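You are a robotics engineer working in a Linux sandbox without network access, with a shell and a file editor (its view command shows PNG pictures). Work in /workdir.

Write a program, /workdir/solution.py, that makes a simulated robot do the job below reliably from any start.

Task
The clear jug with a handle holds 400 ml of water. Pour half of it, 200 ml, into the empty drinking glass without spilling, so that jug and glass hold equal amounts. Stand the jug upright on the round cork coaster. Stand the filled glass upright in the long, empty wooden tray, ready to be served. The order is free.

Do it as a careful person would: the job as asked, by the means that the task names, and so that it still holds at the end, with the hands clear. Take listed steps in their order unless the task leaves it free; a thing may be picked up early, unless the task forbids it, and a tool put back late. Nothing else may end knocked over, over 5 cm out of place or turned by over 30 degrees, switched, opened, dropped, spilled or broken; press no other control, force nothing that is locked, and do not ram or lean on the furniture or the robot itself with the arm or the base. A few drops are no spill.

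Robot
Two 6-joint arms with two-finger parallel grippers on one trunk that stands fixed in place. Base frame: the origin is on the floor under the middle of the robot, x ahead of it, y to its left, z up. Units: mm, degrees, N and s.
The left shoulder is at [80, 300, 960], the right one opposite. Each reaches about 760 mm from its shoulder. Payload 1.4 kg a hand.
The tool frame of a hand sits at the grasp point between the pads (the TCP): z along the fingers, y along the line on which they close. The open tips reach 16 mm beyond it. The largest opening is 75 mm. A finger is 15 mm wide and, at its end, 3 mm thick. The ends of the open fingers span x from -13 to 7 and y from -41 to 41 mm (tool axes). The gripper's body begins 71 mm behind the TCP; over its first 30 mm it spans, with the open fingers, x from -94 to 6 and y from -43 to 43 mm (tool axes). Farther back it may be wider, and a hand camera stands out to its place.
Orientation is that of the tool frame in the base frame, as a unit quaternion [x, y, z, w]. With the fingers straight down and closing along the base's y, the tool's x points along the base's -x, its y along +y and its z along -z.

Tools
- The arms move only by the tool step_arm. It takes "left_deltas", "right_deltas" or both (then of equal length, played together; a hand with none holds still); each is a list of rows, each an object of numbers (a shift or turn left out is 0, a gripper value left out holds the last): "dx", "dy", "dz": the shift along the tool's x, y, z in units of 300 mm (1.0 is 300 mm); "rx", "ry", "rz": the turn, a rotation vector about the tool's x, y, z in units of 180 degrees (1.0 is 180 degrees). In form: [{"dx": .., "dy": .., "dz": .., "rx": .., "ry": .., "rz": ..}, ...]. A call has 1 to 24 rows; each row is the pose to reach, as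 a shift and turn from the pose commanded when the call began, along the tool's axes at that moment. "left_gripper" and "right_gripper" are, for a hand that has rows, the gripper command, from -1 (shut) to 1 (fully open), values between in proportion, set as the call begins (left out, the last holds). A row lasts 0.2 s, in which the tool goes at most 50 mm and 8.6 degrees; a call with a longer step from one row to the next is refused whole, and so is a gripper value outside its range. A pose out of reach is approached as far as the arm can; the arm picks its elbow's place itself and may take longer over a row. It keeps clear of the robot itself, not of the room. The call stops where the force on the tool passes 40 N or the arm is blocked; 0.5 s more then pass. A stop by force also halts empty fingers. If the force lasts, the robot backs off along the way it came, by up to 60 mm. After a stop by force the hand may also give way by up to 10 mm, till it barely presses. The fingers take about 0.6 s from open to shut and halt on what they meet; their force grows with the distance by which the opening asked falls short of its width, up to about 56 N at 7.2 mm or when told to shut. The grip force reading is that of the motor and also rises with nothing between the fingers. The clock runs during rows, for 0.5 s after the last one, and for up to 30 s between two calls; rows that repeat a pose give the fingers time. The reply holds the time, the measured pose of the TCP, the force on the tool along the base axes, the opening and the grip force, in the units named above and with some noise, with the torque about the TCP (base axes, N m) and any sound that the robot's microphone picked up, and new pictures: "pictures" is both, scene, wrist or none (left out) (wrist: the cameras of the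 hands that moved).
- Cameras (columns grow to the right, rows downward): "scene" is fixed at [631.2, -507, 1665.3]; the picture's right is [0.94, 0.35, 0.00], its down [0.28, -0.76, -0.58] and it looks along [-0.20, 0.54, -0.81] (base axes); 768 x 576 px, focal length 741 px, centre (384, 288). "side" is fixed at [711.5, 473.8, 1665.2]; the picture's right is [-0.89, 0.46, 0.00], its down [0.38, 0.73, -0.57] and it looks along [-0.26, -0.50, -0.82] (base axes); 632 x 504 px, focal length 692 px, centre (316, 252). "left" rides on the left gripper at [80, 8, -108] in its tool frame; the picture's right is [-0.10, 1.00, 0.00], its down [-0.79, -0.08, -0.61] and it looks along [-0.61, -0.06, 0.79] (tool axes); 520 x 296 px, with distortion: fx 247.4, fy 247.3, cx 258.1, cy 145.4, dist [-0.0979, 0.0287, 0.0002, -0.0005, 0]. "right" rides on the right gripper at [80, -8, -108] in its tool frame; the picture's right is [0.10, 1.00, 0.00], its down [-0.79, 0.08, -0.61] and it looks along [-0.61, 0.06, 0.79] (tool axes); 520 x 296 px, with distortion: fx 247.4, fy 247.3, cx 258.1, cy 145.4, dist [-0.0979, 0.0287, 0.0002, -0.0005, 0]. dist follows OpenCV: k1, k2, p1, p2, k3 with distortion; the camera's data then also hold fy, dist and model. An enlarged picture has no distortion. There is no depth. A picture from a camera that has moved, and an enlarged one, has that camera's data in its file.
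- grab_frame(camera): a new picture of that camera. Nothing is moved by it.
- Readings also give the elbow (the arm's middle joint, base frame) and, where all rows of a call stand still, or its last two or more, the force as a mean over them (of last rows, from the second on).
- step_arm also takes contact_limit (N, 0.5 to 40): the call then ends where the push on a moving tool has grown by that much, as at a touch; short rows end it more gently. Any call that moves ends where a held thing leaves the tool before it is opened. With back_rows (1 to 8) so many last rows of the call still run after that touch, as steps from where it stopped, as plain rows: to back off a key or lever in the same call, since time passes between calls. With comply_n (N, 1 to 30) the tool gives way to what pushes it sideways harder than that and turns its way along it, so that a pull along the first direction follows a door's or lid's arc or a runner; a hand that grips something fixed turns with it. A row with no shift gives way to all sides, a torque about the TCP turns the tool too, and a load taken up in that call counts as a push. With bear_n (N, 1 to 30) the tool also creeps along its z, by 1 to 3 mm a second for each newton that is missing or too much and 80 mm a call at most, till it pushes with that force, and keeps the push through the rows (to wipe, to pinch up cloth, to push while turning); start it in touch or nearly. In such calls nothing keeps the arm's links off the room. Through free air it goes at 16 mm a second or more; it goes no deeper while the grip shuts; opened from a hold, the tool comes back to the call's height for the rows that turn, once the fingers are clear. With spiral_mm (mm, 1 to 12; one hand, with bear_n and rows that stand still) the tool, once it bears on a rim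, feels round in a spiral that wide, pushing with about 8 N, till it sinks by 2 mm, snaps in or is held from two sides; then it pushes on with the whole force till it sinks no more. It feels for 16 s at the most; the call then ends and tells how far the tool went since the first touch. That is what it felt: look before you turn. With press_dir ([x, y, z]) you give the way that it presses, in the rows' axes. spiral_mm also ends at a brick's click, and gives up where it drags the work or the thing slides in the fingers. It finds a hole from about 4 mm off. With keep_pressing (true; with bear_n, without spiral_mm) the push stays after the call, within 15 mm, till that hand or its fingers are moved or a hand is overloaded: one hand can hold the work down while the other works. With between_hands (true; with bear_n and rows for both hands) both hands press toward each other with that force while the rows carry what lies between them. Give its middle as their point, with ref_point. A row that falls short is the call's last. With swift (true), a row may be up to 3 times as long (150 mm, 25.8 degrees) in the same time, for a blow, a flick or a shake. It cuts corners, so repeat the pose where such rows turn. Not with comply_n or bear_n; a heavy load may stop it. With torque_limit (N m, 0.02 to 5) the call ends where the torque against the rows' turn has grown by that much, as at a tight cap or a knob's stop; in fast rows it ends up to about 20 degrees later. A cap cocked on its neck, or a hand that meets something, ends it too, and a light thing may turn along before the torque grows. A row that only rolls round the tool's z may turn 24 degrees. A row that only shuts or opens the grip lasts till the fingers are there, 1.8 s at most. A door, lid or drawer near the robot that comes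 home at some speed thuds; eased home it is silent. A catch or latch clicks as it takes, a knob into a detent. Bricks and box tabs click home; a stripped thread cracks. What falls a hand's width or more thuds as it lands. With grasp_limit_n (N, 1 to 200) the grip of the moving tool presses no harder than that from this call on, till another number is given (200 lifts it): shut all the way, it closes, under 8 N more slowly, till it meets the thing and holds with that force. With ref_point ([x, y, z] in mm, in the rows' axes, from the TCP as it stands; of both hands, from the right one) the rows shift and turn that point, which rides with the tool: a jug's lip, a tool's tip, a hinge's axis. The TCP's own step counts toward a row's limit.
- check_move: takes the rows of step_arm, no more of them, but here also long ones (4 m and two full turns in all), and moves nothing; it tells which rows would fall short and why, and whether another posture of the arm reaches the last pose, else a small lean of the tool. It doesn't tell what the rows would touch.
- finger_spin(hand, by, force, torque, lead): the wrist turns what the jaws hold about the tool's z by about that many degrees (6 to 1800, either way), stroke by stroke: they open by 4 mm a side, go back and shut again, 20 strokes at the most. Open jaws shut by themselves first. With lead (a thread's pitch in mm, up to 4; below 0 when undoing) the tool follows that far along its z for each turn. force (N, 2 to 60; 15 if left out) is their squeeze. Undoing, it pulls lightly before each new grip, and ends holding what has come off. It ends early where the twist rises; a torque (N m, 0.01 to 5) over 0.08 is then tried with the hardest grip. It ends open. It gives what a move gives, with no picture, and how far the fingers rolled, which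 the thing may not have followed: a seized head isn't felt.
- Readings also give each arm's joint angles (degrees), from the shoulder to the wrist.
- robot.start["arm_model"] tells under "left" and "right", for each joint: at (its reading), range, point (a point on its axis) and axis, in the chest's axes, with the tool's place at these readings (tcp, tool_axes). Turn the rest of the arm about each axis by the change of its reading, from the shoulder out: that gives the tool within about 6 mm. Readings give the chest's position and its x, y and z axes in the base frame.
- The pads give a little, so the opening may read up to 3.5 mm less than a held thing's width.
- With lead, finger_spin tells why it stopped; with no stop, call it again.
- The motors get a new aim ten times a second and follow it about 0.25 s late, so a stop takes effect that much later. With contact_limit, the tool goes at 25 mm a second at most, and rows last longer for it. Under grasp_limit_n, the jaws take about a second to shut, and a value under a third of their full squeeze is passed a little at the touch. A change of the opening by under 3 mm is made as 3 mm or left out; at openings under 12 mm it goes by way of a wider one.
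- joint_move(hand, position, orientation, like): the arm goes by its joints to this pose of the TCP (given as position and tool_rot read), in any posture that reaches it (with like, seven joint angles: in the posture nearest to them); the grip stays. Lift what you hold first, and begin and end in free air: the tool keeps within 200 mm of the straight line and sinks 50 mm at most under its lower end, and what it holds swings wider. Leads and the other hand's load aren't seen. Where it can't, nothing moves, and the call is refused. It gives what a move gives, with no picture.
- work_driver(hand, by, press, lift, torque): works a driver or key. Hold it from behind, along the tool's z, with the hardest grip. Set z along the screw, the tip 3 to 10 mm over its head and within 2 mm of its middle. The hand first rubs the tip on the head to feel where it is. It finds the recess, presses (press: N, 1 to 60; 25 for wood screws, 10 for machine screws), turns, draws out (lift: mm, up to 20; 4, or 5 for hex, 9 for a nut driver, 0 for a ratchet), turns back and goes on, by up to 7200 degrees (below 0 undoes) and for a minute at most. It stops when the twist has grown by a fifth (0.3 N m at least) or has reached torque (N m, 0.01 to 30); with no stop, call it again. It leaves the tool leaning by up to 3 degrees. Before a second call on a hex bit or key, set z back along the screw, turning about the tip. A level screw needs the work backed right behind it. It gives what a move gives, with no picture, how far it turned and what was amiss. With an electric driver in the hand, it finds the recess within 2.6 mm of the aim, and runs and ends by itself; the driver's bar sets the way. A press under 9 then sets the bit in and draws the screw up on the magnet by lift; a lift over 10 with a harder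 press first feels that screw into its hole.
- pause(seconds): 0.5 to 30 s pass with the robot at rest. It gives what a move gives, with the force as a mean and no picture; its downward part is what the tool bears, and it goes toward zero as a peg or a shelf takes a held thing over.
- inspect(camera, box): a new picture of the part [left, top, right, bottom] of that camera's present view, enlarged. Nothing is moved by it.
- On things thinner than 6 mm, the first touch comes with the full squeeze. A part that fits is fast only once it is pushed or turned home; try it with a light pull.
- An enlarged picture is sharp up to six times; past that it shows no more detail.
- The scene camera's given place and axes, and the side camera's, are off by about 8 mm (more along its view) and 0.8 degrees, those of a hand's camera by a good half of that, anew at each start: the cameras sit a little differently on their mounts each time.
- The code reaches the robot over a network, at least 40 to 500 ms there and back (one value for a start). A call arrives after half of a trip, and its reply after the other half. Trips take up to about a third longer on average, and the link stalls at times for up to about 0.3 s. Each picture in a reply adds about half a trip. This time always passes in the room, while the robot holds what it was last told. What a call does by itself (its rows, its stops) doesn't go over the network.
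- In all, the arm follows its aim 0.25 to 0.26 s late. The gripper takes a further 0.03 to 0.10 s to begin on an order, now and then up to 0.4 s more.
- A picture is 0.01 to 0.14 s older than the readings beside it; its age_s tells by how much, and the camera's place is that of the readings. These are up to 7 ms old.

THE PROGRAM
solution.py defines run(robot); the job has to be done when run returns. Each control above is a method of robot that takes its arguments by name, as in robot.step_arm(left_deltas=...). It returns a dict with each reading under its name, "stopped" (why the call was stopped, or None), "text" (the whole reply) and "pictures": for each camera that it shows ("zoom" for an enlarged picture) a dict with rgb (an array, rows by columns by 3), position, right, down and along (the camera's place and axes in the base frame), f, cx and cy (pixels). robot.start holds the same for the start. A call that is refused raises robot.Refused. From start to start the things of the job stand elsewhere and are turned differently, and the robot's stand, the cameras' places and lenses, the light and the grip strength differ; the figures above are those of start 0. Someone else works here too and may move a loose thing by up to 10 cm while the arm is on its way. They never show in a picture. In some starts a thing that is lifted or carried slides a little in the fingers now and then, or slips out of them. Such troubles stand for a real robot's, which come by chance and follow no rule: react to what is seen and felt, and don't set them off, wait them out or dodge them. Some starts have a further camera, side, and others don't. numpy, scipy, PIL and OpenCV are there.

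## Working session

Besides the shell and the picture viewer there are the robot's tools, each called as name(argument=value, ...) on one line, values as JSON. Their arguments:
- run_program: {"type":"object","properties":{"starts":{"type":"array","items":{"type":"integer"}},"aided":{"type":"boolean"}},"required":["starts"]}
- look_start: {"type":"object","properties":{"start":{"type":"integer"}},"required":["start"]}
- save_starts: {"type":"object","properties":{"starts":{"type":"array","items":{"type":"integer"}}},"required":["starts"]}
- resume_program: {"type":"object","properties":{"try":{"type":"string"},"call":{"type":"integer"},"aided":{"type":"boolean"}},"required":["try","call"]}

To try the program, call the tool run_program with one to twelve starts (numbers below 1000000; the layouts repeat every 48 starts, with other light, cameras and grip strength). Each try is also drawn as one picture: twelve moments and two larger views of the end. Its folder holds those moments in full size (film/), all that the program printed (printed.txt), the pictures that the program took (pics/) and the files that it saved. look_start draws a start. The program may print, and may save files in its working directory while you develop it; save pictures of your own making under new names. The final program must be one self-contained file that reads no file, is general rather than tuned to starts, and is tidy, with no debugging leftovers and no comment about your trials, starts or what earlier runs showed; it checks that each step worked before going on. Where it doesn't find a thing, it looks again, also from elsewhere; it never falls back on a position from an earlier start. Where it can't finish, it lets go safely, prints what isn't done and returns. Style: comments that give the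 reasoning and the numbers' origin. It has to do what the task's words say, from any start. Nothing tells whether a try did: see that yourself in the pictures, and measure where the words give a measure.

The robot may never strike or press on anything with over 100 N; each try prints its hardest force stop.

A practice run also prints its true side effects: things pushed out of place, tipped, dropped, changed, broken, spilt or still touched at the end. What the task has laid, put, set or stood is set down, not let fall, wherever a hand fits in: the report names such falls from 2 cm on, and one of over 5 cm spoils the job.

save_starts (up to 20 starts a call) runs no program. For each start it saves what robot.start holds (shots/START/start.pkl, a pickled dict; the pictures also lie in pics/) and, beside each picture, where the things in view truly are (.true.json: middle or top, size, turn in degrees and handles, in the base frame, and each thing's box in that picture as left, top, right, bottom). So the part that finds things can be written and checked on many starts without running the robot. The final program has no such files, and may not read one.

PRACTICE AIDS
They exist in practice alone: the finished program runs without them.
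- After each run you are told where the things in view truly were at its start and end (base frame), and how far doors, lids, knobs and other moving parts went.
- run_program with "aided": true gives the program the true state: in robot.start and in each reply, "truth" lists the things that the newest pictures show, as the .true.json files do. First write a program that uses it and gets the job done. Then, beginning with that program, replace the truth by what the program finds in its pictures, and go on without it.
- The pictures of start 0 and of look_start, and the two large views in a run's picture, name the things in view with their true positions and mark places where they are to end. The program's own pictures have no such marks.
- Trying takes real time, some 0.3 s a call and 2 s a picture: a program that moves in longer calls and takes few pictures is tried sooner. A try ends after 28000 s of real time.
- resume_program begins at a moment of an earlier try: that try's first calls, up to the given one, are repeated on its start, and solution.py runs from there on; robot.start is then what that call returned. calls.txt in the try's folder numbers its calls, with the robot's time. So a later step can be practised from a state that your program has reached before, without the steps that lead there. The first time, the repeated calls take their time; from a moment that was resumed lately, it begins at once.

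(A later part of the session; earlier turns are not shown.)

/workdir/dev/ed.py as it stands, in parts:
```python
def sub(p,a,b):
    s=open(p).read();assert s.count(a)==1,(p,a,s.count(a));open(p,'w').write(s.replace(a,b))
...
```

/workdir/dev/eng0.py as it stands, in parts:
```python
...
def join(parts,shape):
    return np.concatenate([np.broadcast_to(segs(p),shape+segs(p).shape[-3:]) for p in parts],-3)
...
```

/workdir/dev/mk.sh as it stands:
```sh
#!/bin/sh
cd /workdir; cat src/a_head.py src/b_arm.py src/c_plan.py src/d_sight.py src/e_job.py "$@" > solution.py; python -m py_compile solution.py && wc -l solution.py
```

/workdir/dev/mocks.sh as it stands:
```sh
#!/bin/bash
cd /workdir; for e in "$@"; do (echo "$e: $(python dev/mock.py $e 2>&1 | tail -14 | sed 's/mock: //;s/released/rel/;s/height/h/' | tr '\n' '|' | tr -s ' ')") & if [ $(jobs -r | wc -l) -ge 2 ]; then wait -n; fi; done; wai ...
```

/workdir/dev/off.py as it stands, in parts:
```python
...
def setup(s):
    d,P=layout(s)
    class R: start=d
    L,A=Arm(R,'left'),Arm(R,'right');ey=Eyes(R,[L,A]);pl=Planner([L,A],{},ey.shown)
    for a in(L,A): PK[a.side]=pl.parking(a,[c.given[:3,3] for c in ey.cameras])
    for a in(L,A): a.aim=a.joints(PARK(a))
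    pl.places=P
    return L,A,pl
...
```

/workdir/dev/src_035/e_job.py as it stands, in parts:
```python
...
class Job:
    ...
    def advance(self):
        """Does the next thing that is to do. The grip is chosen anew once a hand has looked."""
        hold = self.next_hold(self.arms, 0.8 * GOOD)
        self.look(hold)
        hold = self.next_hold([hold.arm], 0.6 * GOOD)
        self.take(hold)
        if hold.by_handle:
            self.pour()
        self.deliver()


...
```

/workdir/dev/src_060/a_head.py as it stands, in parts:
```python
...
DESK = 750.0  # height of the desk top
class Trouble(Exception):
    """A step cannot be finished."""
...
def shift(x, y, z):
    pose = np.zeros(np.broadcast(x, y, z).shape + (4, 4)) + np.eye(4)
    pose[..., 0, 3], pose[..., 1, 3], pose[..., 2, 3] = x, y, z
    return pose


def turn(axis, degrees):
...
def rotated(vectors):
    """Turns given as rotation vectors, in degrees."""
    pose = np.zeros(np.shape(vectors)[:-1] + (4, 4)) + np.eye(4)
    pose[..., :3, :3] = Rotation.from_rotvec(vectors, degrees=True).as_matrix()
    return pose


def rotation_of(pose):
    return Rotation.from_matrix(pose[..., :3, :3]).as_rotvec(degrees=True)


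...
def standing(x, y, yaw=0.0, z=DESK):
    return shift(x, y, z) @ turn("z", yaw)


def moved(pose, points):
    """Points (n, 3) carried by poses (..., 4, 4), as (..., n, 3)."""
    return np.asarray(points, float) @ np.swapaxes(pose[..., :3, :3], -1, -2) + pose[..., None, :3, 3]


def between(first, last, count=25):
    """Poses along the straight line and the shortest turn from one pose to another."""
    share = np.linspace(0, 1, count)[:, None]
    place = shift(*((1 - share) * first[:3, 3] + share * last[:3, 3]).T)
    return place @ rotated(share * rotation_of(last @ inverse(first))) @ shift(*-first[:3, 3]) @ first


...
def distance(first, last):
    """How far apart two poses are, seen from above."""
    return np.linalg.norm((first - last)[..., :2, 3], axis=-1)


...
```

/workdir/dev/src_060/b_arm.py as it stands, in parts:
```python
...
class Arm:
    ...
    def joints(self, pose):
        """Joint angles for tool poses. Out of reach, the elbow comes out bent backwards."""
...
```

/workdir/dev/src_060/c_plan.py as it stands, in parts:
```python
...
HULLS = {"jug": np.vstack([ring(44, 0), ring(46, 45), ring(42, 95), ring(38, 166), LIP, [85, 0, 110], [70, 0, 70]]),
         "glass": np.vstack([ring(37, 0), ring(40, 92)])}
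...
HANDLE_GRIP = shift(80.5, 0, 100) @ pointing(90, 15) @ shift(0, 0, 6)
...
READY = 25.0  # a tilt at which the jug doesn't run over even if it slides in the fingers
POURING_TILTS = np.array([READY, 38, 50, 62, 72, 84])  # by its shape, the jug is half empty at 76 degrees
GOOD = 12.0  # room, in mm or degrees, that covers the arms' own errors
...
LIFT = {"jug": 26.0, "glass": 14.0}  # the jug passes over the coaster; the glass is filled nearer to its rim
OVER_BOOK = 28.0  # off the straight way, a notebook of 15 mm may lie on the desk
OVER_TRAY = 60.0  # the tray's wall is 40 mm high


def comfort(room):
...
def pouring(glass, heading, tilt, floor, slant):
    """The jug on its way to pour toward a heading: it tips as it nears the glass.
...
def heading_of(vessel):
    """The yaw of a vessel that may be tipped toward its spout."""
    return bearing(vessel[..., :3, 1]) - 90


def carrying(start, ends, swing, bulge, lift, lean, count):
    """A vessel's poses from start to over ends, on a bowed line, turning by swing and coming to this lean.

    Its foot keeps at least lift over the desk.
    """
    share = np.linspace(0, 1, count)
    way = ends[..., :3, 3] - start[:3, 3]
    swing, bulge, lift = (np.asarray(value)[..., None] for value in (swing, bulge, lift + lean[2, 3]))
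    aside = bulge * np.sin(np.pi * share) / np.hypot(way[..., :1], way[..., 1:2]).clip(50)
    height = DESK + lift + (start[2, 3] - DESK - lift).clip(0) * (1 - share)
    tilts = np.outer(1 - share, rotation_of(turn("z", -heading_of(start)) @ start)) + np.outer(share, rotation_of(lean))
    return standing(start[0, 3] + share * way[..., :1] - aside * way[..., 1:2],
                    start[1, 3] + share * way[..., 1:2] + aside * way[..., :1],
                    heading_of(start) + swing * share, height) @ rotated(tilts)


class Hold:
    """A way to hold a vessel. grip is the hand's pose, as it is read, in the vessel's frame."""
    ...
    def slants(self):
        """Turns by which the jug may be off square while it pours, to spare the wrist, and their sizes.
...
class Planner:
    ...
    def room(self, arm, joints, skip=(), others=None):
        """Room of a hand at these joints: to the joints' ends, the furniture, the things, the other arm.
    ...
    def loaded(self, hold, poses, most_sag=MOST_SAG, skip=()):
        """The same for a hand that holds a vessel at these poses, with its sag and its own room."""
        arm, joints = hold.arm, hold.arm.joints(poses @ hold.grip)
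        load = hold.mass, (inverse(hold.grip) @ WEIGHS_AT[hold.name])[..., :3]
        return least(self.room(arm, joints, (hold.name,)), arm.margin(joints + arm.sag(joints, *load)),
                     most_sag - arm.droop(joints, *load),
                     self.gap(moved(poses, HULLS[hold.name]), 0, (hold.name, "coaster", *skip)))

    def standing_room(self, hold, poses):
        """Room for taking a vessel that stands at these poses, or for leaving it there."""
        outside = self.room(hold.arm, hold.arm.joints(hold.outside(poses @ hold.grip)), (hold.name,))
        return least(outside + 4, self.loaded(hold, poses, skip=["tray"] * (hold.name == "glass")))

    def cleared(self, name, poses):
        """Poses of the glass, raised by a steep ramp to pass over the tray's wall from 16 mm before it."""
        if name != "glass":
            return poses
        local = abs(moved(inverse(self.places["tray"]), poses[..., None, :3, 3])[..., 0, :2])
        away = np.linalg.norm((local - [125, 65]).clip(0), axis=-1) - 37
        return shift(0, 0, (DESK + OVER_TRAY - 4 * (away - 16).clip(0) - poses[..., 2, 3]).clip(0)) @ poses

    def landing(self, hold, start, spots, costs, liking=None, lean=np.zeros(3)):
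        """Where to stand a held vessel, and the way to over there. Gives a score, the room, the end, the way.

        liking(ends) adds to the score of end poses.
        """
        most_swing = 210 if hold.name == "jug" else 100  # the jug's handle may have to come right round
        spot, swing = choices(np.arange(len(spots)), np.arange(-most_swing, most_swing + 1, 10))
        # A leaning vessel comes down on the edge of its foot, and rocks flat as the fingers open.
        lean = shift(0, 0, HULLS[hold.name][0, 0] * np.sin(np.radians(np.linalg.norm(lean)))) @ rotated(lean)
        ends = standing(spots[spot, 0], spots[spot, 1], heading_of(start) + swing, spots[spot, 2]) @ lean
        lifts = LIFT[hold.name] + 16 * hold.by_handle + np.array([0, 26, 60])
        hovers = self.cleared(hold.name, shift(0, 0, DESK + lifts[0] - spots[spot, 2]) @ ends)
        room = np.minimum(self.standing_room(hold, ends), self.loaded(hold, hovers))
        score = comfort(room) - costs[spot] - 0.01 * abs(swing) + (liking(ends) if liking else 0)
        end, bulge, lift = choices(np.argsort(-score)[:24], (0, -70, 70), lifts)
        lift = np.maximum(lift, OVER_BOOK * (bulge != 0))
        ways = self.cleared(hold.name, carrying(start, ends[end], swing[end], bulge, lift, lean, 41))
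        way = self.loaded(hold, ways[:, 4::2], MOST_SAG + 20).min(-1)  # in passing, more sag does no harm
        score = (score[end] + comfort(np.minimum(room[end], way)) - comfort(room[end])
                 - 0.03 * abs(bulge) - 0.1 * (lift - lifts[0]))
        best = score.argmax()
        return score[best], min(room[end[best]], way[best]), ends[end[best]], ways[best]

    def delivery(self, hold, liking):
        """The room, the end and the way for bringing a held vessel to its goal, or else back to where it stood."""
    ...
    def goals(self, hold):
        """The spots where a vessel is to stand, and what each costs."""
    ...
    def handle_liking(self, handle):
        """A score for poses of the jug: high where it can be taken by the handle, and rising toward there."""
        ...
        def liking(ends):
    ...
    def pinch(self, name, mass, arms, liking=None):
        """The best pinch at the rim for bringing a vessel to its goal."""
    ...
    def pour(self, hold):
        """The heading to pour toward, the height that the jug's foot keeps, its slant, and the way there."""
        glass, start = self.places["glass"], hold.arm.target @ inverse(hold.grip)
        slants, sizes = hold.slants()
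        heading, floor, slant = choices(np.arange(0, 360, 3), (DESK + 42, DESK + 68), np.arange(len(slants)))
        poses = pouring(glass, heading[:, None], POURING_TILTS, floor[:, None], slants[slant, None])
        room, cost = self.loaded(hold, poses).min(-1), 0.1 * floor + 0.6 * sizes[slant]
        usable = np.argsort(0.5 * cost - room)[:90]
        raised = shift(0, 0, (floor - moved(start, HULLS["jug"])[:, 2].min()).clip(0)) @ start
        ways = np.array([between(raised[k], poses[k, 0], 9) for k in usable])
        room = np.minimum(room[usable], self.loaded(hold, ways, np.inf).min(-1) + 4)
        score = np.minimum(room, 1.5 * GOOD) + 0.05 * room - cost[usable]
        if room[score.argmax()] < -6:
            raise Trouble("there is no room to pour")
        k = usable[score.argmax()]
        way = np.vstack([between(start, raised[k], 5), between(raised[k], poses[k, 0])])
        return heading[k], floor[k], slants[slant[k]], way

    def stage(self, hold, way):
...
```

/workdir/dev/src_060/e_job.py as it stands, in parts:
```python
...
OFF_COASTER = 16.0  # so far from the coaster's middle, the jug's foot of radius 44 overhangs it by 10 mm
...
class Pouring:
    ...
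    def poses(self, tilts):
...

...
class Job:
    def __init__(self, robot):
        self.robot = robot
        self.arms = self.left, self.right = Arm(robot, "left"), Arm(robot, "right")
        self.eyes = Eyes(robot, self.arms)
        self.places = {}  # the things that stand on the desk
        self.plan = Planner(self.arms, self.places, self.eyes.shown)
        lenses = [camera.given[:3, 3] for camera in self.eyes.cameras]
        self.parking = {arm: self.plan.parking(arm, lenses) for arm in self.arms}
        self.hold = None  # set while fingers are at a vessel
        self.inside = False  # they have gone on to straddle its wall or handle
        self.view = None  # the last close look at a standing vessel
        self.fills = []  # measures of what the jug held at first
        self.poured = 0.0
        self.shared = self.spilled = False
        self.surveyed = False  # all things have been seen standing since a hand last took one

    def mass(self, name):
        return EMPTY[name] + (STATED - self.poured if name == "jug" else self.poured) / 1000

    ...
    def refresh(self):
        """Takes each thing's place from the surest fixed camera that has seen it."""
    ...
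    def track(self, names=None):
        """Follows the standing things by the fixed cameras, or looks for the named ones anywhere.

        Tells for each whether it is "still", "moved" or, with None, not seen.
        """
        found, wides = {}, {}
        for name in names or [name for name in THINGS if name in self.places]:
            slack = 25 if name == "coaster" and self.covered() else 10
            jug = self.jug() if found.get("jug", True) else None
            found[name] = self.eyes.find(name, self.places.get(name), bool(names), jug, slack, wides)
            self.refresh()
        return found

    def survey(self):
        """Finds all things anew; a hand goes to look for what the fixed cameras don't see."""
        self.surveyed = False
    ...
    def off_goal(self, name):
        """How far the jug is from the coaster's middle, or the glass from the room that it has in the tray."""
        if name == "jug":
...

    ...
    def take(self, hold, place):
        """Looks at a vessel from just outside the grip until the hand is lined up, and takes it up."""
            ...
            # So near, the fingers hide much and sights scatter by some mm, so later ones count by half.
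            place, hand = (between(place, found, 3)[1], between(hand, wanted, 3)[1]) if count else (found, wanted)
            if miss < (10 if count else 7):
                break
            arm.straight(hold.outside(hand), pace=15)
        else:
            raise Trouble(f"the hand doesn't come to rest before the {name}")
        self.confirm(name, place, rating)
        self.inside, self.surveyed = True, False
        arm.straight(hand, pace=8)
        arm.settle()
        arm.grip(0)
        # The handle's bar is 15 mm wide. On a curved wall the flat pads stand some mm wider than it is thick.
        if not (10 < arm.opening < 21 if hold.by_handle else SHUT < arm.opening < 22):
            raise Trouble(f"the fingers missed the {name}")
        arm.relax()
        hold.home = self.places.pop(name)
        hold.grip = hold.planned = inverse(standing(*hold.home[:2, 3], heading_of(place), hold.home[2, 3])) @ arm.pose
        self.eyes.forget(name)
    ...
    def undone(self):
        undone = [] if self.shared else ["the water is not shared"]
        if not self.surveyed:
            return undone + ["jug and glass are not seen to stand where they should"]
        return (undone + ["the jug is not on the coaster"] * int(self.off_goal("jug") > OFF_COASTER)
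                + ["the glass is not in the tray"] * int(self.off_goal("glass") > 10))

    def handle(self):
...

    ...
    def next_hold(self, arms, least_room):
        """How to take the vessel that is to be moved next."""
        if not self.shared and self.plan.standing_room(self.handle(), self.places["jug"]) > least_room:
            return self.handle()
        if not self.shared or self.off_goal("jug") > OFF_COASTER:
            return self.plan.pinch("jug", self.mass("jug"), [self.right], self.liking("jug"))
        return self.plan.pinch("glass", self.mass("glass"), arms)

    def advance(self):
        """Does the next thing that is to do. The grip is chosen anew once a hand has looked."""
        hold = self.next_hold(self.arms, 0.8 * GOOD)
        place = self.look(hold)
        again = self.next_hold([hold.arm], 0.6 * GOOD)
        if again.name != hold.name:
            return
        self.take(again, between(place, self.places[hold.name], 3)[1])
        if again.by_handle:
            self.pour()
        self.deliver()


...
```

```bash
cd /workdir/dev; cat ed.py; python - <<'E'
exec(open('ed.py').read())
sub(C,'''OVER_TRAY = 60.0  # the tray's wall is 40 mm high
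''','''OVER_TRAY = 60.0  # the tray's wall is 40 mm high
BY_HANDLE = 32.0  # held from the side, the jug droops by some mm more
''')
sub(C,'''def carrying(start, ends, swing, bulge, lift, lean, count):
    """A vessel's poses from start to over ends, on a bowed line, turning by swing and coming to this lean.

    Its foot keeps at least lift over the desk.
    """
    share = np.linspace(0, 1, count)
    way = ends[..., :3, 3] - start[:3, 3]
    swing, bulge, lift = (np.asarray(value)[..., None] for value in (swing, bulge, lift + lean[2, 3]))
    aside = bulge * np.sin(np.pi * share) / np.hypot(way[..., :1], way[..., 1:2]).clip(50)
    height = DESK + lift + (start[2, 3] - DESK - lift).clip(0) * (1 - share)
    tilts = np.outer(1 - share, rotation_of(turn("z", -heading_of(start)) @ start)) + np.outer(share, rotation_of(lean))
    return standing(start[0, 3] + share * way[..., :1] - aside * way[..., 1:2],
                    start[1, 3] + share * way[..., 1:2] + aside * way[..., :1],
                    heading_of(start) + swing * share, height) @ rotated(tilts)
''','''def hovering(jug, height):
    """The jug at these poses, raised or lowered till its lowest point is at this height."""
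    return shift(0, 0, height - moved(jug, HULLS["jug"])[..., 2].min(-1)) @ jug


def carrying(start, ends, swing, bulge, lift, haste, lean):
    """A vessel's poses from start to over ends, on a bowed line, turning by swing.

    It comes to this lean, with its foot lift over the desk, within one haste-th of the way.
    """
    share = np.linspace(0, 1, 41)
    way = ends[..., :3, 3] - start[:3, 3]
    swing, bulge, lift, haste = (value[:, None] for value in (swing, bulge, lift + lean[2, 3], haste))
    aside = bulge * np.sin(np.pi * share) / np.hypot(way[..., :1], way[..., 1:2]).clip(50)
    rest = (1 - haste * share).clip(0)
    height = DESK + lift + (start[2, 3] - DESK - lift).clip(0) * rest
    tilt = rotation_of(turn("z", -heading_of(start)) @ start)
    tilts = rotated(np.outer(rest, tilt) + np.outer(1 - rest, rotation_of(lean))).reshape(-1, len(share), 4, 4)
    return standing(start[0, 3] + share * way[..., :1] - aside * way[..., 1:2],
                    start[1, 3] + share * way[..., 1:2] + aside * way[..., :1],
                    heading_of(start) + swing * share, height) @ tilts
''')
sub(C,'''        lifts = LIFT[hold.name] + 16 * hold.by_handle + np.array([0, 26, 60])
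''','''        lifts = BY_HANDLE + np.array([0, 10, 36, 70]) if hold.by_handle else LIFT[hold.name] + np.array([0, 26, 60])
''')
sub(C,'''        ways = self.cleared(hold.name, carrying(start, ends[end], swing[end], bulge, lift, lean, 41))
''','''        haste = np.where(lift == BY_HANDLE, 6, 1)  # on the lowest way, a jug that has poured is righted first
        ways = self.cleared(hold.name, carrying(start, ends[end], swing[end], bulge, lift, haste, lean))
''')
sub(C,'''        raised = shift(0, 0, (floor - moved(start, HULLS["jug"])[:, 2].min()).clip(0)) @ start
''','''        raised = hovering(start, np.maximum(floor, moved(start, HULLS["jug"])[:, 2].min()))
''')
sub(C,'''        if room[score.argmax()] < -6:
            raise Trouble("there is no room to pour")
        k = usable[score.argmax()]
        way = np.vstack([between(start, raised[k], 5), between(raised[k], poses[k, 0])])
        return heading[k], floor[k], slants[slant[k]], way
''','''        k, room = usable[score.argmax()], room[score.argmax()]
        if room < -6:
            raise Trouble("there is no room to pour")
        # Where there is room for it, the jug stays low and upright till it is beside the glass.
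        beside = standing(*poses[k, 0, :2, 3], heading[k] + 180) @ slants[slant[k]]
        low = hovering(between(start, beside), DESK + BY_HANDLE)
        way = np.vstack([between(start, low[0], 5), low, between(low[-1], poses[k, 0], 9)])
        if distance(start, beside) < 30 or self.loaded(hold, way[5:], np.inf).min() + 4 < min(room, GOOD):
            way = np.vstack([between(start, raised[k], 5), between(raised[k], poses[k, 0])])
        return heading[k], floor[k], slants[slant[k]], way
''')
sub(E,'''        self.surveyed = False  # all things have been seen standing since a hand last took one
''','''        self.surveyed = False  # all things have been seen standing since a hand last took one
        self.on_coaster = False  # the jug, at the last survey
''')
sub(E,'''        self.refresh()
        self.surveyed = True
''','''        self.refresh()
        self.surveyed = True
        # Once it has been seen there, it takes more than the sights' scatter to say that it has left.
        self.on_coaster = self.off_goal("jug") < OFF_COASTER + 8 * self.on_coaster
''')
sub(E,'''        self.inside, self.surveyed = True, False
''','''        self.inside, self.surveyed = True, False
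        self.on_coaster &= name != "jug"
''')
sub(E,'''        return (undone + ["the jug is not on the coaster"] * int(self.off_goal("jug") > OFF_COASTER)
''','''        return (undone + ["the jug is not on the coaster"] * int(not self.on_coaster)
''')
sub(E,'''        if not self.shared and self.plan.standing_room(self.handle(), self.places["jug"]) > least_room:
            return self.handle()
        if not self.shared or self.off_goal("jug") > OFF_COASTER:
            return self.plan.pinch("jug", self.mass("jug"), [self.right], self.liking("jug"))
        return self.plan.pinch("glass", self.mass("glass"), arms)
''','''        if self.shared and self.on_coaster:
            return self.plan.pinch("glass", self.mass("glass"), arms)
        if self.plan.standing_room(self.handle(), self.places["jug"]) > least_room:
            return self.handle()
        return self.plan.pinch("jug", self.mass("jug"), [self.right], self.liking("jug"))
''')
sub(E,'''        again = self.next_hold([hold.arm], 0.6 * GOOD)
        if again.name != hold.name:
            return
        self.take(again, between(place, self.places[hold.name], 3)[1])
        if again.by_handle:
            self.pour()
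''','''        hold = self.next_hold([hold.arm], 0.6 * GOOD)
        self.take(hold, between(place, self.places[hold.name], 3)[1])
        if hold.by_handle and not self.shared:
            self.pour()
''')
E
./mk.sh; cat off2.py; sed -n 1,200p mock.py
```

```text
def sub(p,a,b):
    s=open(p).read();assert s.count(a)==1,(p,a,s.count(a));open(p,'w').write(s.replace(a,b))
def cut(p,a,b,new):
    s=open(p).read();i=s.index(a);j=s.index(b,i) if b else len(s);open(p,'w').write(s[:i]+new+s[j:])
A,B,C,D,E=['/workdir/src/'+f+'.py' for f in('a_head','b_arm','c_plan','d_sight','e_job')]
T,M,O=['/workdir/dev/'+f+'.py' for f in('trace','mock','off')]
1711 solution.py
exec(open('/workdir/dev/off.py').read().split("if __name__")[0])
import sys
for s in range(int(sys.argv[1]),36,2):
    o=play(s);print(s,o[o.index('back'):] if 'back' in o else o)
"""Stand-in robot for smoke tests: python mock.py start [event...]; events: call:move:name:dx:dy, call:slip, call:stop, blind:name, noside"""
import sys,os,pickle,json,time
os.makedirs('/tmp/mock%d'%os.getpid(),exist_ok=True);os.chdir('/tmp/mock%d'%os.getpid())
exec(open('/workdir/solution.py').read())
sys.path.insert(0,'/workdir/dev')
from off import layout
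FR=0.7*Arm.FRICTION
class Mock:
    class Refused(Exception): pass
    def __init__(s,start,events):
        s.start,s.P=layout(start);s.ev=[e.split(':') for e in events];s.n=0;s.t=0;s.water=0;s.spill=0
        if ['noside'] in s.ev: s.start['pictures'].pop('side')
        s.A={k:Arm(s,k) for k in('left','right')};s.q={k:a.order for k,a in s.A.items()};s.op={k:75 for k in s.A};s.held=None;s.fr={k:np.zeros(6) for k in s.A}
        s.mount={k:inverse(a.pose)@View(s.start['pictures'][k]).camera for k,a in s.A.items()};s.pose={k:a.pose for k,a in s.A.items()};s.pl=Planner(list(s.A.values()),s.P,None);s.worst=99
    def rest(s,name,p):
        if name=='jug': return 756 if distance(p,s.P['coaster'])<50 else 750
        return 754 if (abs((inverse(s.P['tray'])@p)[:2,3])<[121,61]).all() else 750
    def settle(s,k):
        a=s.A[k];Q=s.q[k]-s.fr[k];s.pose[k]=a.frames(Q)[-1]
        if s.held and s.held[0]==k:
            _,name,g=s.held;m={'jug':.72-s.water/1000,'glass':.22+s.water/1000}[name];at=(inverse(g)@WEIGHS_AT[name])[:3]
            for f in np.linspace(1,0,41):
                q=Q
                for _ in range(4): q=Q-a.sag(q,m*f,at)
                s.pose[k]=a.frames(q)[-1];s.P[name]=s.pose[k]@inverse(g)
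                if s.P[name][2,3]>=s.rest(name,s.P[name]): break
    def flow(s,dt):
        s.t+=dt;J=s.P['jug'];tilt=np.degrees(np.arccos(min(1,J[2,2])))
        for _ in range(int(dt*20)):
            d=max(0,(tilt-64)*18-s.water-s.spill)/1.5/20
            if np.linalg.norm(moved(J,[LIP])[0,:2]-s.P['glass'][:2,3])<30: s.water+=d
            else: s.spill+=d
    def drop(s):
        k,name,g=s.held;p=s.P[name];print('   mock: released',name,'height %.0f'%(p[2,3]-s.rest(name,p)),'t %.0f'%s.t,'call',s.n,'tilt %.0f'%np.degrees(np.arccos(min(1,p[2,2]))));s.P[name]=standing(*p[:2,3],heading_of(p),s.rest(name,p));s.held=None
    def reply(s,stopped=None):
        r=dict(stopped=stopped,text='',clock=s.t,pictures={})
        for k in s.A: r.update({k+'_position':s.pose[k][:3,3].tolist(),k+'_tool_rot':Rotation.from_matrix(s.pose[k][:3,:3]).as_quat(),k+'_opening':s.op[k],k+'_joint angles':[0]*7})
        return r
    def tick(s):
        s.n+=1;now=time.process_time();s.flow(0.2+min(30,now-getattr(s,'cpu',now)));out=None
        for e in s.ev:
            if e[0].isdigit() and int(e[0])<=s.n and e[1]=='move': s.P[e[2]]=shift(float(e[3]),float(e[4]),0)@s.P[e[2]];e[0]='x';print('   mock: moved',e[2])
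    def step_arm(s,**kw):
        s.tick();k='left' if 'left_deltas' in kw else 'right';a=s.A[k];base=a.frames(s.q[k])[-1];last=base;stopped=None;rows=kw[k+'_deltas'];assert 1<=len(rows)<=24
        if k+'_gripper' in kw:
            w=(kw[k+'_gripper']+1)*37.5;assert -1e-9<=w<=75+1e-9
            if s.held and s.held[0]==k and w>20: s.drop()
            s.op[k]=w
            if w<1:
                for name in('jug','glass'):
                    p=(inverse(s.P[name])@s.pose[k])[:3,3]
                    if abs(np.hypot(*p[:2])-38)<15 and -25<p[2]-HEIGHTS[name]<3: s.held=(k,name,inverse(s.P[name])@s.pose[k]);s.op[k]=8
                    if name=='jug' and np.linalg.norm(p-[80,6,98])<14: s.held=(k,name,inverse(s.P[name])@s.pose[k]);s.op[k]=15
        for i,row in enumerate(rows):
            T=shift(*[300*row.get(c,0) for c in('dx','dy','dz')]);T[:3,:3]=Rotation.from_rotvec([np.pi*row.get(c,0) for c in('rx','ry','rz')]).as_matrix();T=base@T;d=inverse(last)@T
            if np.linalg.norm(d[:3,3])>50 or np.degrees(Rotation.from_matrix(d[:3,:3]).magnitude())>8.6: raise s.Refused('long row')
            last=T;q=a.joints(T);s.fr[k]=np.clip(s.fr[k]+q-s.q[k],-FR,FR);s.q[k]=q;s.settle(k);s.flow(.2)
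            gap=s.pl.gap(a.balls(a.joints(s.pose[k])),Arm.RADII,[n for n in('jug','glass') if np.linalg.norm((inverse(s.P[n])@s.pose[k])[:3,3]-[0,0,100])<150])
            if gap<min(s.worst,0): s.worst=gap;print('   mock: touch',s.n,round(float(gap)))
            for e in s.ev:
                if e[0].isdigit() and int(e[0])<=s.n and i>=len(rows)//2 and len(rows)>2:
                    if e[1]=='slip' and s.held and s.held[0]==k: s.drop();s.op[k]=0;stopped='left the tool';e[0]='x'
                    if e[1]=='slide' and s.held and s.held[0]==k: s.held=(k,s.held[1],s.held[2]@turn('y',float(e[2])));e[0]='x';print('   mock: slid',s.n,s.held[1])
                    if e[1]=='stop': stopped='blocked';e[0]='x'
            if stopped: s.q[k]=a.joints(s.pose[k]);s.settle(k);break
        s.flow(.5);s.cpu=time.process_time();return s.reply(stopped)
    def pause(s,seconds): s.tick();s.flow(seconds);s.cpu=time.process_time();return s.reply()
    def joint_move(s,hand,position,orientation,like):
        s.tick();T=shift(*position);T[:3,:3]=Rotation.from_quat(orientation).as_matrix();q=s.A[hand].joints(T);s.fr[hand]=np.clip(s.fr[hand]+q-s.q[hand],-FR,FR);s.q[hand]=q;s.settle(hand);s.flow(1);s.cpu=time.process_time();return s.reply()
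    def inspect(s,camera,box):
        s.tick();p=dict(s.start['pictures'][camera]);h,w=p['rgb'].shape[:2];z=min(w/(box[2]-box[0]),h/(box[3]-box[1]))
        p.update(f=p['f']*z,cx=w/2+z*(p['cx']-(box[0]+box[2])/2),cy=h/2+z*(p['cy']-(box[1]+box[3])/2))
        if camera in s.A: C=s.pose[camera]@s.mount[camera];p.update(right=C[:3,0],down=C[:3,1],along=C[:3,2],position=C[:3,3])
        v=View(p,np.array({'scene':[15,-10,0],'side':[-5,12,0]}.get(camera,0)));im=np.full((h,w,3),70,np.uint8)
        def line(P,l,c=(190,190,190),fill=False):
            if (moved(inverse(v.camera)@P,l)[:,2]<20).any(): return
            u=[(v.pixels(P,l)*16).astype(np.int32)];cv2.fillPoly(im,u,c,cv2.LINE_AA,4) if fill else cv2.polylines(im,u,False,c,1,cv2.LINE_AA,4)
        for name in('coaster','tray','jug','glass'):
            if ['blind',name] in s.ev and camera not in s.A: continue
            P=s.P[name];L=outline(name,v.eye(P),3)
            if name in('coaster','tray'): line(P,L[0],(170,125,75),True)
            for l in L: line(P,l)
            if name in FLOORS and P[2,2]>.99:
                z=np.arange(FLOORS[name],90,.1);lv=np.interp(s.water if name=='glass' else 400-s.water-s.spill,[volume(name,k) for k in z],z);line(P,round_points(np.interp(lv,*WALLS[name])-THICK,np.arange(0,361,6),lv))
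        if camera in s.A:
            for l in finger_lines(s.op[camera]): line(s.pose[camera],l,(0,0,0))
        p['rgb']=(im+np.random.normal(0,4,im.shape)).clip(0,255).astype(np.uint8);s.cpu=time.process_time()
        return dict(stopped=None,text='',pictures={'zoom':p})
m=Mock(int(sys.argv[1]),sys.argv[2:]);t=time.time();run(m)
print('end: calls',m.n,'t %.0f'%m.t,'cpu %.0f'%(time.time()-t),'water %.0f spill %.0f'%(m.water,m.spill),'jug off %.0f'%distance(m.P['jug'],m.P['coaster']),'glass',(inverse(m.P['tray'])@m.P['glass'])[:2,3].round(),os.getcwd())
```

save_starts(starts=[36,37,38,39,40,41,42,43,44,45,46,47])

```text
shots/36: start.pkl, pics/000_scene.true.json, pics/000_right.true.json, pics/000_left.true.json, pics/000_side.true.json
shots/37: start.pkl, pics/000_scene.true.json, pics/000_right.true.json, pics/000_left.true.json, pics/000_side.true.json
shots/38: start.pkl, pics/000_scene.true.json, pics/000_right.true.json, pics/000_left.true.json, pics/000_side.true.json
shots/39: start.pkl, pics/000_scene.true.json, pics/000_right.true.json, pics/000_left.true.json, pics/000_side.true.json
shots/40: start.pkl, pics/000_scene.true.json, pics/000_right.true.json, pics/000_left.true.json, pics/000_side.true.json
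shots/41: start.pkl, pics/000_scene.true.json, pics/000_right.true.json, pics/000_left.true.json, pics/000_side.true.json
shots/42: start.pkl, pics/000_scene.true.json, pics/000_right.true.json, pics/000_left.true.json, pics/000_side.true.json
shots/43: start.pkl, pics/000_scene.true.json, pics/000_right.true.json, pics/000_left.true.json, pics/000_side.true.json
shots/44: start.pkl, pics/000_scene.true.json, pics/000_right.true.json, pics/000_left.true.json, pics/000_side.true.json
shots/45: start.pkl, pics/000_scene.true.json, pics/000_right.true.json, pics/000_left.true.json, pics/000_side.true.json
shots/46: start.pkl, pics/000_scene.true.json, pics/000_right.true.json, pics/000_left.true.json, pics/000_side.true.json
shots/47: start.pkl, pics/000_scene.true.json, pics/000_right.true.json, pics/000_left.true.json, pics/000_side.true.json
```

```bash
cd /workdir/dev; cat off.py; nproc
```

```text
import sys,pickle,json,time;sys.path.insert(0,'dev')
for f in('a_head','b_arm','c_plan','d_sight'): exec(open(f'/workdir/src/{f}.py').read())
def layout(s):
    T={};d=pickle.load(open(f'/workdir/shots/{s}/start.pkl','rb'))
    for c in d['pictures']:
        for t in json.load(open(f'/workdir/shots/{s}/pics/000_{c}.true.json'))['things']:
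            if 'centre' in t or t['name'] not in T: T[t['name']]=t
    P={}
    for k,n in(('jug','water jug'),('glass','tumbler'),('coaster','coaster'),('tray','string tray')):
        c=T[n].get('centre',T[n].get('top'));P[k]=standing(c[0],c[1],T[n]['yaw'] if k!='glass' else 0)
    P['jug']=P['jug']@shift(-17.5,0,0)
    return d,P
PK={}
def PARK(a): return PK[a.side]
def setup(s):
    d,P=layout(s)
    class R: start=d
    L,A=Arm(R,'left'),Arm(R,'right');ey=Eyes(R,[L,A]);pl=Planner([L,A],{},ey.shown)
    for a in(L,A): PK[a.side]=pl.parking(a,[c.given[:3,3] for c in ey.cameras])
    for a in(L,A): a.aim=a.joints(PARK(a))
    pl.places=P
    return L,A,pl
np.set_printoptions(legacy='1.25')
def play(s,P2=None):
    L,A,pl=setup(s);P=pl.places;t=time.time();out=[];rs=[]
    if P2: P2(P)
    def go(arm,pose):
        rm,r=pl.route(arm,pose);g=pl.gap(arm.balls(r),Arm.RADII,());z=arm.frames(r)[-1][:,2,3];rs.append((int(rm),int(min(g.min()-min(g[0],g[-1],36),0)),int(z.min()-min(z[0],z[-1]))));arm.aim=r[-1]
    def take(h):
        go(h.arm,pl.viewpoint(h.arm,h.name,bearing((P[h.name]@h.grip)[:3,2])));go(h.arm,h.outside(P[h.name]@h.grip));h.arm.aim=h.arm.joints(P[h.name]@h.grip)
    def deliver(h,start,liking=None):
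        sc,room,end,way=pl.landing(h,start,*pl.goals(h),liking);P[h.name]=end;o=h.outside(end@h.grip)
        h.arm.aim=h.arm.joints(shift(0,0,90)@o@turn('y',15) if h.by_handle else shift(0,0,15)@o);go(h.arm,PARK(h.arm))
        return 'r%d lift%d sw%d'%(room,way[-1][2,3]-750,wrapped(heading_of(end)-heading_of(start)))
    try:
        for k in range(3):
            H=Hold(A,'jug',0.72,HANDLE_GRIP,P['jug'],True);h=pl.standing_room(H,P['jug']);out.append('h%d'%h)
            if h>0.8*GOOD: break
            lk=pl.handle_liking(H);hd=pl.pinch('jug',0.72,[A],lk);take(hd);out.append('[p%d %s]'%(np.degrees(np.arcsin(-hd.grip[2,2])).round(),deliver(hd,P['jug'],lk)))
        take(H);A.aim=A.joints(shift(0,0,30)@P['jug']@H.grip);J=P.pop('jug');hd,fl,sl,way=pl.pour(H);P['jug']=J;R=pouring(P['glass'],hd,READY,fl,sl);A.aim=A.joints(R@H.grip);del P['jug']
        out.append('pour %d %d t%d r%d'%(hd,fl-750,rotation_of(sl)[2].round(),pl.loaded(H,pouring(P['glass'],hd,POURING_TILTS,fl,sl)).min()))
        js=pouring(P['glass'],hd,np.array([READY,50,80]),fl,sl);w=pl.watch(L,H,js);out.append('w%.2f/%.2f a%d'%(pl.shown(L,w,moved(P['glass'],HULLS['glass'])),pl.shown(L,w,moved(js,HULLS['jug'][36:49]).reshape(-1,3)),wrapped(bearing(w[:3,2])-heading_of(js[-1]))));go(L,w);go(L,PARK(L));H.mass=.52;out.append('back '+deliver(H,R))
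        g=pl.pinch('glass',.42,[L,A]);take(g);out.append('serve %s p%d %s'%(g.arm.side[0],np.degrees(np.arcsin(-g.grip[2,2])).round(),deliver(g,P['glass'])))
        out.append(str((inverse(P['tray'])@P['glass'])[:2,3].round().astype(int)))
    except Trouble as e: out.append('TROUBLE '+str(e))
    return ' '.join(out)+' pk%d,%d'%tuple(a.joints(PARK(a))[0].round() for a in(L,A))+' routes %s t%.0f'%((sorted(r[0] for r in rs)[:3],min(r[1] for r in rs),min(r[2] for r in rs)),time.time()-t)
if __name__=='__main__':
  for s in range(36): print(s,play(s))
2
```

```bash
cd /workdir/dev; cat > off3.py <<'E'
exec(open('/workdir/dev/off.py').read().split("if __name__")[0])
import sys
def play3(s):
    L,A,pl=setup(s);P=pl.places;out=[]
    for k in range(3):
        H=Hold(A,'jug',0.72,HANDLE_GRIP,P['jug'],True)
        if pl.standing_room(H,P['jug'])>0.8*GOOD: break
        lk=pl.handle_liking(H);hd=pl.pinch('jug',0.72,[A],lk);P['jug']=pl.landing(hd,P['jug'],*pl.goals(hd),lk)[2]
    J=P.pop('jug');A.aim=A.joints(shift(0,0,780-J[2,3])@J@H.grip);t=time.time();hd,fl,sl,way=pl.pour(H);t=time.time()-t
    R=pouring(P['glass'],hd,READY,fl,sl)
    out.append('%s d%.0f fl%d room %.0f/%.0f t%.1f'%('LOW' if len(way)>30 else 'direct',distance(way[0],way[-1]),fl-750,pl.loaded(H,way[5:],np.inf).min(),pl.loaded(H,pouring(P['glass'],hd,POURING_TILTS,fl,sl)).min(),t))
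    A.aim=A.joints(R@H.grip);H.mass=.52;t=time.time();room,end,way=pl.delivery(H,None);t=time.time()-t
    low=moved(way,HULLS['jug'])[...,2].min(-1)-750;tilt=np.degrees(np.arccos(way[:,2,2].clip(-1,1)))
    out.append('back room %.0f/%.0f lift %.0f low %.0f tilt %s t%.1f'%(room,pl.loaded(H,way,np.inf).min(),way[-1][2,3]-750,low.min(),tilt[[0,8,12,25]].round(),t))
    return ' '.join(out)
for s in range(int(sys.argv[1]),48,2):
    try: print(s,play3(s),flush=True)
    except Trouble as e: print(s,'TROUBLE',e)
E
(python off3.py 0 > /tmp/o0.txt 2>&1 & python off3.py 1 > /tmp/o1.txt 2>&1; wait); cat /tmp/o0.txt /tmp/o1.txt | sort -n
```

```text
0 LOW d136 fl42 room 17/15 t0.3 back room 24/27 lift 42 low 41 tilt [25. 23. 21. 12.] t0.1
1 direct d232 fl68 room 29/15 t0.4 back room 21/21 lift 32 low 32 tilt [25. 14.  0.  0.] t0.1
2 LOW d75 fl42 room 13/18 t0.3 back room 15/15 lift 32 low 32 tilt [25. 14.  0.  0.] t0.1
3 LOW d175 fl42 room 16/14 t0.3 back room 19/19 lift 32 low 32 tilt [25. 14.  0.  0.] t0.1
4 LOW d154 fl42 room 18/16 t0.3 back room 21/21 lift 32 low 32 tilt [25. 14.  0.  0.] t0.1
5 LOW d138 fl42 room 12/17 t0.3 back room 13/13 lift 32 low 32 tilt [25. 14.  0.  0.] t0.1
6 LOW d72 fl42 room 16/16 t0.3 back room 24/24 lift 42 low 41 tilt [25. 23. 21. 12.] t0.1
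7 LOW d76 fl42 room 13/18 t0.3 back room 16/16 lift 32 low 32 tilt [25. 14.  0.  0.] t0.1
8 LOW d100 fl42 room 11/18 t0.3 back room 24/23 lift 42 low 41 tilt [25. 23. 21. 12.] t0.1
9 direct d172 fl42 room 15/17 t0.2 back room 12/12 lift 42 low 41 tilt [25. 23. 21. 12.] t0.1
10 LOW d80 fl42 room 17/16 t0.3 back room 22/22 lift 32 low 32 tilt [25. 14.  0.  0.] t0.1
11 LOW d197 fl42 room 16/16 t0.3 back room 18/18 lift 32 low 32 tilt [25. 14.  0.  0.] t0.1
12 direct d238 fl42 room 10/11 t0.3 back room 13/13 lift 32 low 32 tilt [25. 14.  0.  0.] t0.1
13 direct d19 fl42 room 29/17 t0.3 back room 24/28 lift 42 low 41 tilt [25. 23. 21. 12.] t0.1
14 LOW d170 fl42 room 20/13 t0.3 back room 23/23 lift 32 low 32 tilt [25. 14.  0.  0.] t0.1
15 LOW d44 fl42 room 17/16 t0.3 back room 23/23 lift 32 low 32 tilt [25. 14.  0.  0.] t0.1
16 LOW d246 fl42 room 18/12 t0.3 back room 20/20 lift 32 low 32 tilt [25. 14.  0.  0.] t0.1
17 LOW d73 fl42 room 17/15 t0.3 back room 24/25 lift 42 low 41 tilt [25. 23. 21. 12.] t0.1
18 LOW d158 fl42 room 14/16 t0.3 back room 17/17 lift 32 low 32 tilt [25. 14.  0.  0.] t0.1
19 LOW d160 fl42 room 16/16 t0.3 back room 16/16 lift 32 low 32 tilt [25. 14.  0.  0.] t0.1
20 LOW d59 fl42 room 12/17 t0.3 back room 14/14 lift 32 low 32 tilt [25. 14.  0.  0.] t0.1
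21 LOW d183 fl42 room 19/16 t0.3 back room 24/24 lift 42 low 41 tilt [25. 23. 21. 12.] t0.1
22 LOW d31 fl42 room 11/17 t0.3 back room 22/22 lift 42 low 41 tilt [25. 23. 21. 12.] t0.1
23 LOW d75 fl42 room 12/10 t0.3 back room 13/13 lift 32 low 32 tilt [25. 14.  0.  0.] t0.1
24 LOW d173 fl42 room 14/13 t0.3 back room 15/15 lift 32 low 32 tilt [25. 14.  0.  0.] t0.1
25 LOW d126 fl42 room 18/15 t0.3 back room 24/25 lift 42 low 41 tilt [25. 23. 21. 12.] t0.1
26 LOW d142 fl42 room 14/18 t0.3 back room 16/16 lift 32 low 32 tilt [25. 14.  0.  0.] t0.1
27 LOW d91 fl42 room 13/17 t0.2 back room 16/16 lift 32 low 32 tilt [25. 14.  0.  0.] t0.1
28 LOW d150 fl42 room 16/15 t0.3 back room 19/19 lift 32 low 32 tilt [25. 14.  0.  0.] t0.1
29 LOW d153 fl42 room 15/16 t0.3 back room 18/18 lift 32 low 32 tilt [25. 14.  0.  0.] t0.1
30 direct d150 fl68 room 24/16 t0.3 back room 21/21 lift 42 low 42 tilt [25. 23. 21. 12.] t0.1
31 LOW d89 fl42 room 19/16 t0.3 back room 17/17 lift 32 low 32 tilt [25. 14.  0.  0.] t0.1
32 LOW d71 fl42 room 13/17 t0.3 back room 15/15 lift 32 low 32 tilt [25. 14.  0.  0.] t0.1
33 LOW d236 fl42 room 19/16 t0.3 back room 24/25 lift 42 low 41 tilt [25. 23. 21. 12.] t0.1
34 direct d27 fl42 room 21/17 t0.3 back room 21/21 lift 42 low 41 tilt [25. 23. 21. 12.] t0.1
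35 LOW d191 fl42 room 16/15 t0.3 back room 24/24 lift 42 low 41 tilt [25. 23. 21. 12.] t0.1
36 LOW d149 fl42 room 12/11 t0.3 back room 24/33 lift 32 low 32 tilt [25. 14.  0.  0.] t0.1
37 LOW d60 fl42 room 12/18 t0.3 back room 24/24 lift 42 low 41 tilt [25. 23. 21. 12.] t0.1
38 LOW d88 fl42 room 14/16 t0.3 back room 17/17 lift 32 low 32 tilt [25. 14.  0.  0.] t0.1
39 LOW d152 fl42 room 19/14 t0.3 back room 21/21 lift 32 low 32 tilt [25. 14.  0.  0.] t0.1
40 LOW d210 fl42 room 15/15 t0.3 back room 18/18 lift 32 low 32 tilt [25. 14.  0.  0.] t0.1
41 LOW d122 fl42 room 8/14 t0.3 back room 14/9 lift 32 low 32 tilt [25. 14.  0.  0.] t0.1
42 LOW d89 fl42 room 17/16 t0.3 back room 24/25 lift 42 low 41 tilt [25. 23. 21. 12.] t0.1
43 LOW d169 fl42 room 13/17 t0.3 back room 15/15 lift 32 low 32 tilt [25. 14.  0.  0.] t0.1
44 LOW d118 fl42 room 13/16 t0.3 back room 15/15 lift 32 low 32 tilt [25. 14.  0.  0.] t0.1
45 LOW d126 fl42 room 15/16 t0.3 back room 23/23 lift 42 low 41 tilt [25. 23. 21. 12.] t0.1
46 LOW d136 fl42 room 20/14 t0.3 back room 24/24 lift 32 low 32 tilt [25. 14.  0.  0.] t0.1
47 LOW d107 fl42 room 19/16 t0.3 back room 22/21 lift 32 low 32 tilt [25. 14.  0.  0.] t0.1
```

```bash
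cd /workdir; time dev/mocks.sh "39" "40" "41 noside" "1 50:slide:20" "19 52:slip" "5 150:move:coaster:40:30"
```

```text
39:  rel jug h -2 t 100 call 70 tilt 1| rel jug h -4 t 257 call 224 tilt 1| rel glass h -2 t 346 call 296 tilt 1|Done: the glass holds 207 ml.|end: calls 304 t 360 cpu 56 water 205 spill 0 jug off 9 glass [1. 4.] /tmp/mock15258|
40:  rel jug h -4 t 93 call 53 tilt 0| rel jug h -8 t 241 call 198 tilt 1| rel glass h -1 t 316 call 248 tilt 0|Done: the glass holds 199 ml.|end: calls 256 t 330 cpu 58 water 199 spill 0 jug off 7 glass [-42. 9.] /tmp/mock15267|
41 noside:  rel jug h -6 t 142 call 137 tilt 0| rel glass h -3 t 224 call 192 tilt 0|Done: the glass holds 194 ml.|end: calls 198 t 236 cpu 31 water 189 spill 0 jug off 3 glass [-3. -2.] /tmp/mock15285|
1 50:slide:20:  slid 57 jug| rel jug h -3 t 166 call 166 tilt 1| rel glass h -3 t 236 call 215 tilt 1|Done: the glass holds 201 ml.|end: calls 223 t 248 cpu 41 water 203 spill 0 jug off 7 glass [-56. 25.] /tmp/mock15298|
19 52:slip:  rel jug h 65 t 71 call 54 tilt 31|Trouble: the right arm stopped: left the tool.| rel jug h -5 t 163 call 112 tilt 1| rel jug h -3 t 322 call 275 tilt 1| rel glass h -2 t 401 call 329 tilt 0|Done: the glass holds 206 ml.|end: calls 337 t 415 cpu 81 water 204 spill 0 jug off 8 glass [ 58. -23.] /tmp/mock15311|
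5 150:move:coaster:40:30:  rel jug h -1 t 99 call 63 tilt 1| rel jug h -4 t 185 call 114 tilt 1| moved coaster| rel jug h -7 t 355 call 278 tilt 1| rel glass h -3 t 434 call 327 tilt 0|Done: the glass holds 203 ml.|end: calls 335 t 449 cpu 105 water 201 spill 0 jug off 11 glass [-60. 25.] /tmp/mock15324|
real	3m25.857s
user	6m4.953s
sys	0m6.136s
```

```bash
cd /workdir; dev/mk.sh dev/trace.py; cat dev/sum.sh dev/flow.sh dev/lg.sh
```

```text
1786 solution.py
#!/bin/sh
# one compact paragraph for each run folder
for d in "$@"; do echo "== $d"; grep -E "TAKE|took|TROUBLE|!!|SEEK|route room|FILL" $d/log.txt | cut -c1-170 | awk '{n=$1;$1="";$2="";printf "%s:%s |",n,$0}END{print ""}' | tr -s ' '; grep SURVEYED $d/log.txt | tail -1; done
#!/bin/sh
for d in "$@"; do echo "== $d"; awk '$3=="FILL"{printf "\nFILL "} $3=="tip"{t=$4} $3=="water"&&$4=="glass"{split($5,a,":");sub(/\(/,"",$6);if(a[2]>0.2)printf "%.0fs/%s:%s%s ",$2,t,$6,(a[2]<0.35?"?":"");else printf "-"} END{print ""}' $d/log.txt; done
#!/bin/sh
# compact view of a run's log: lg.sh run from to
awk -v a=$2 -v b=$3 '$1>=a && $1<=b' $1/log.txt | grep -v -E "fit [0-9]+ (scene|side) (coaster|tray)" | awk '!($3=="fit" && ($5=="scene"||$5=="side") && substr($8,2)+0<1.3) && !($3=="fit" && $7<0.2)' | sed 's/coaster/c/;s/tray/t/;s/still/s/g;s/from guess/d/;s/\[ */[/g' | tr -s ' ' | cut -d' ' -f1,2,3- | cut -c1-140
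```

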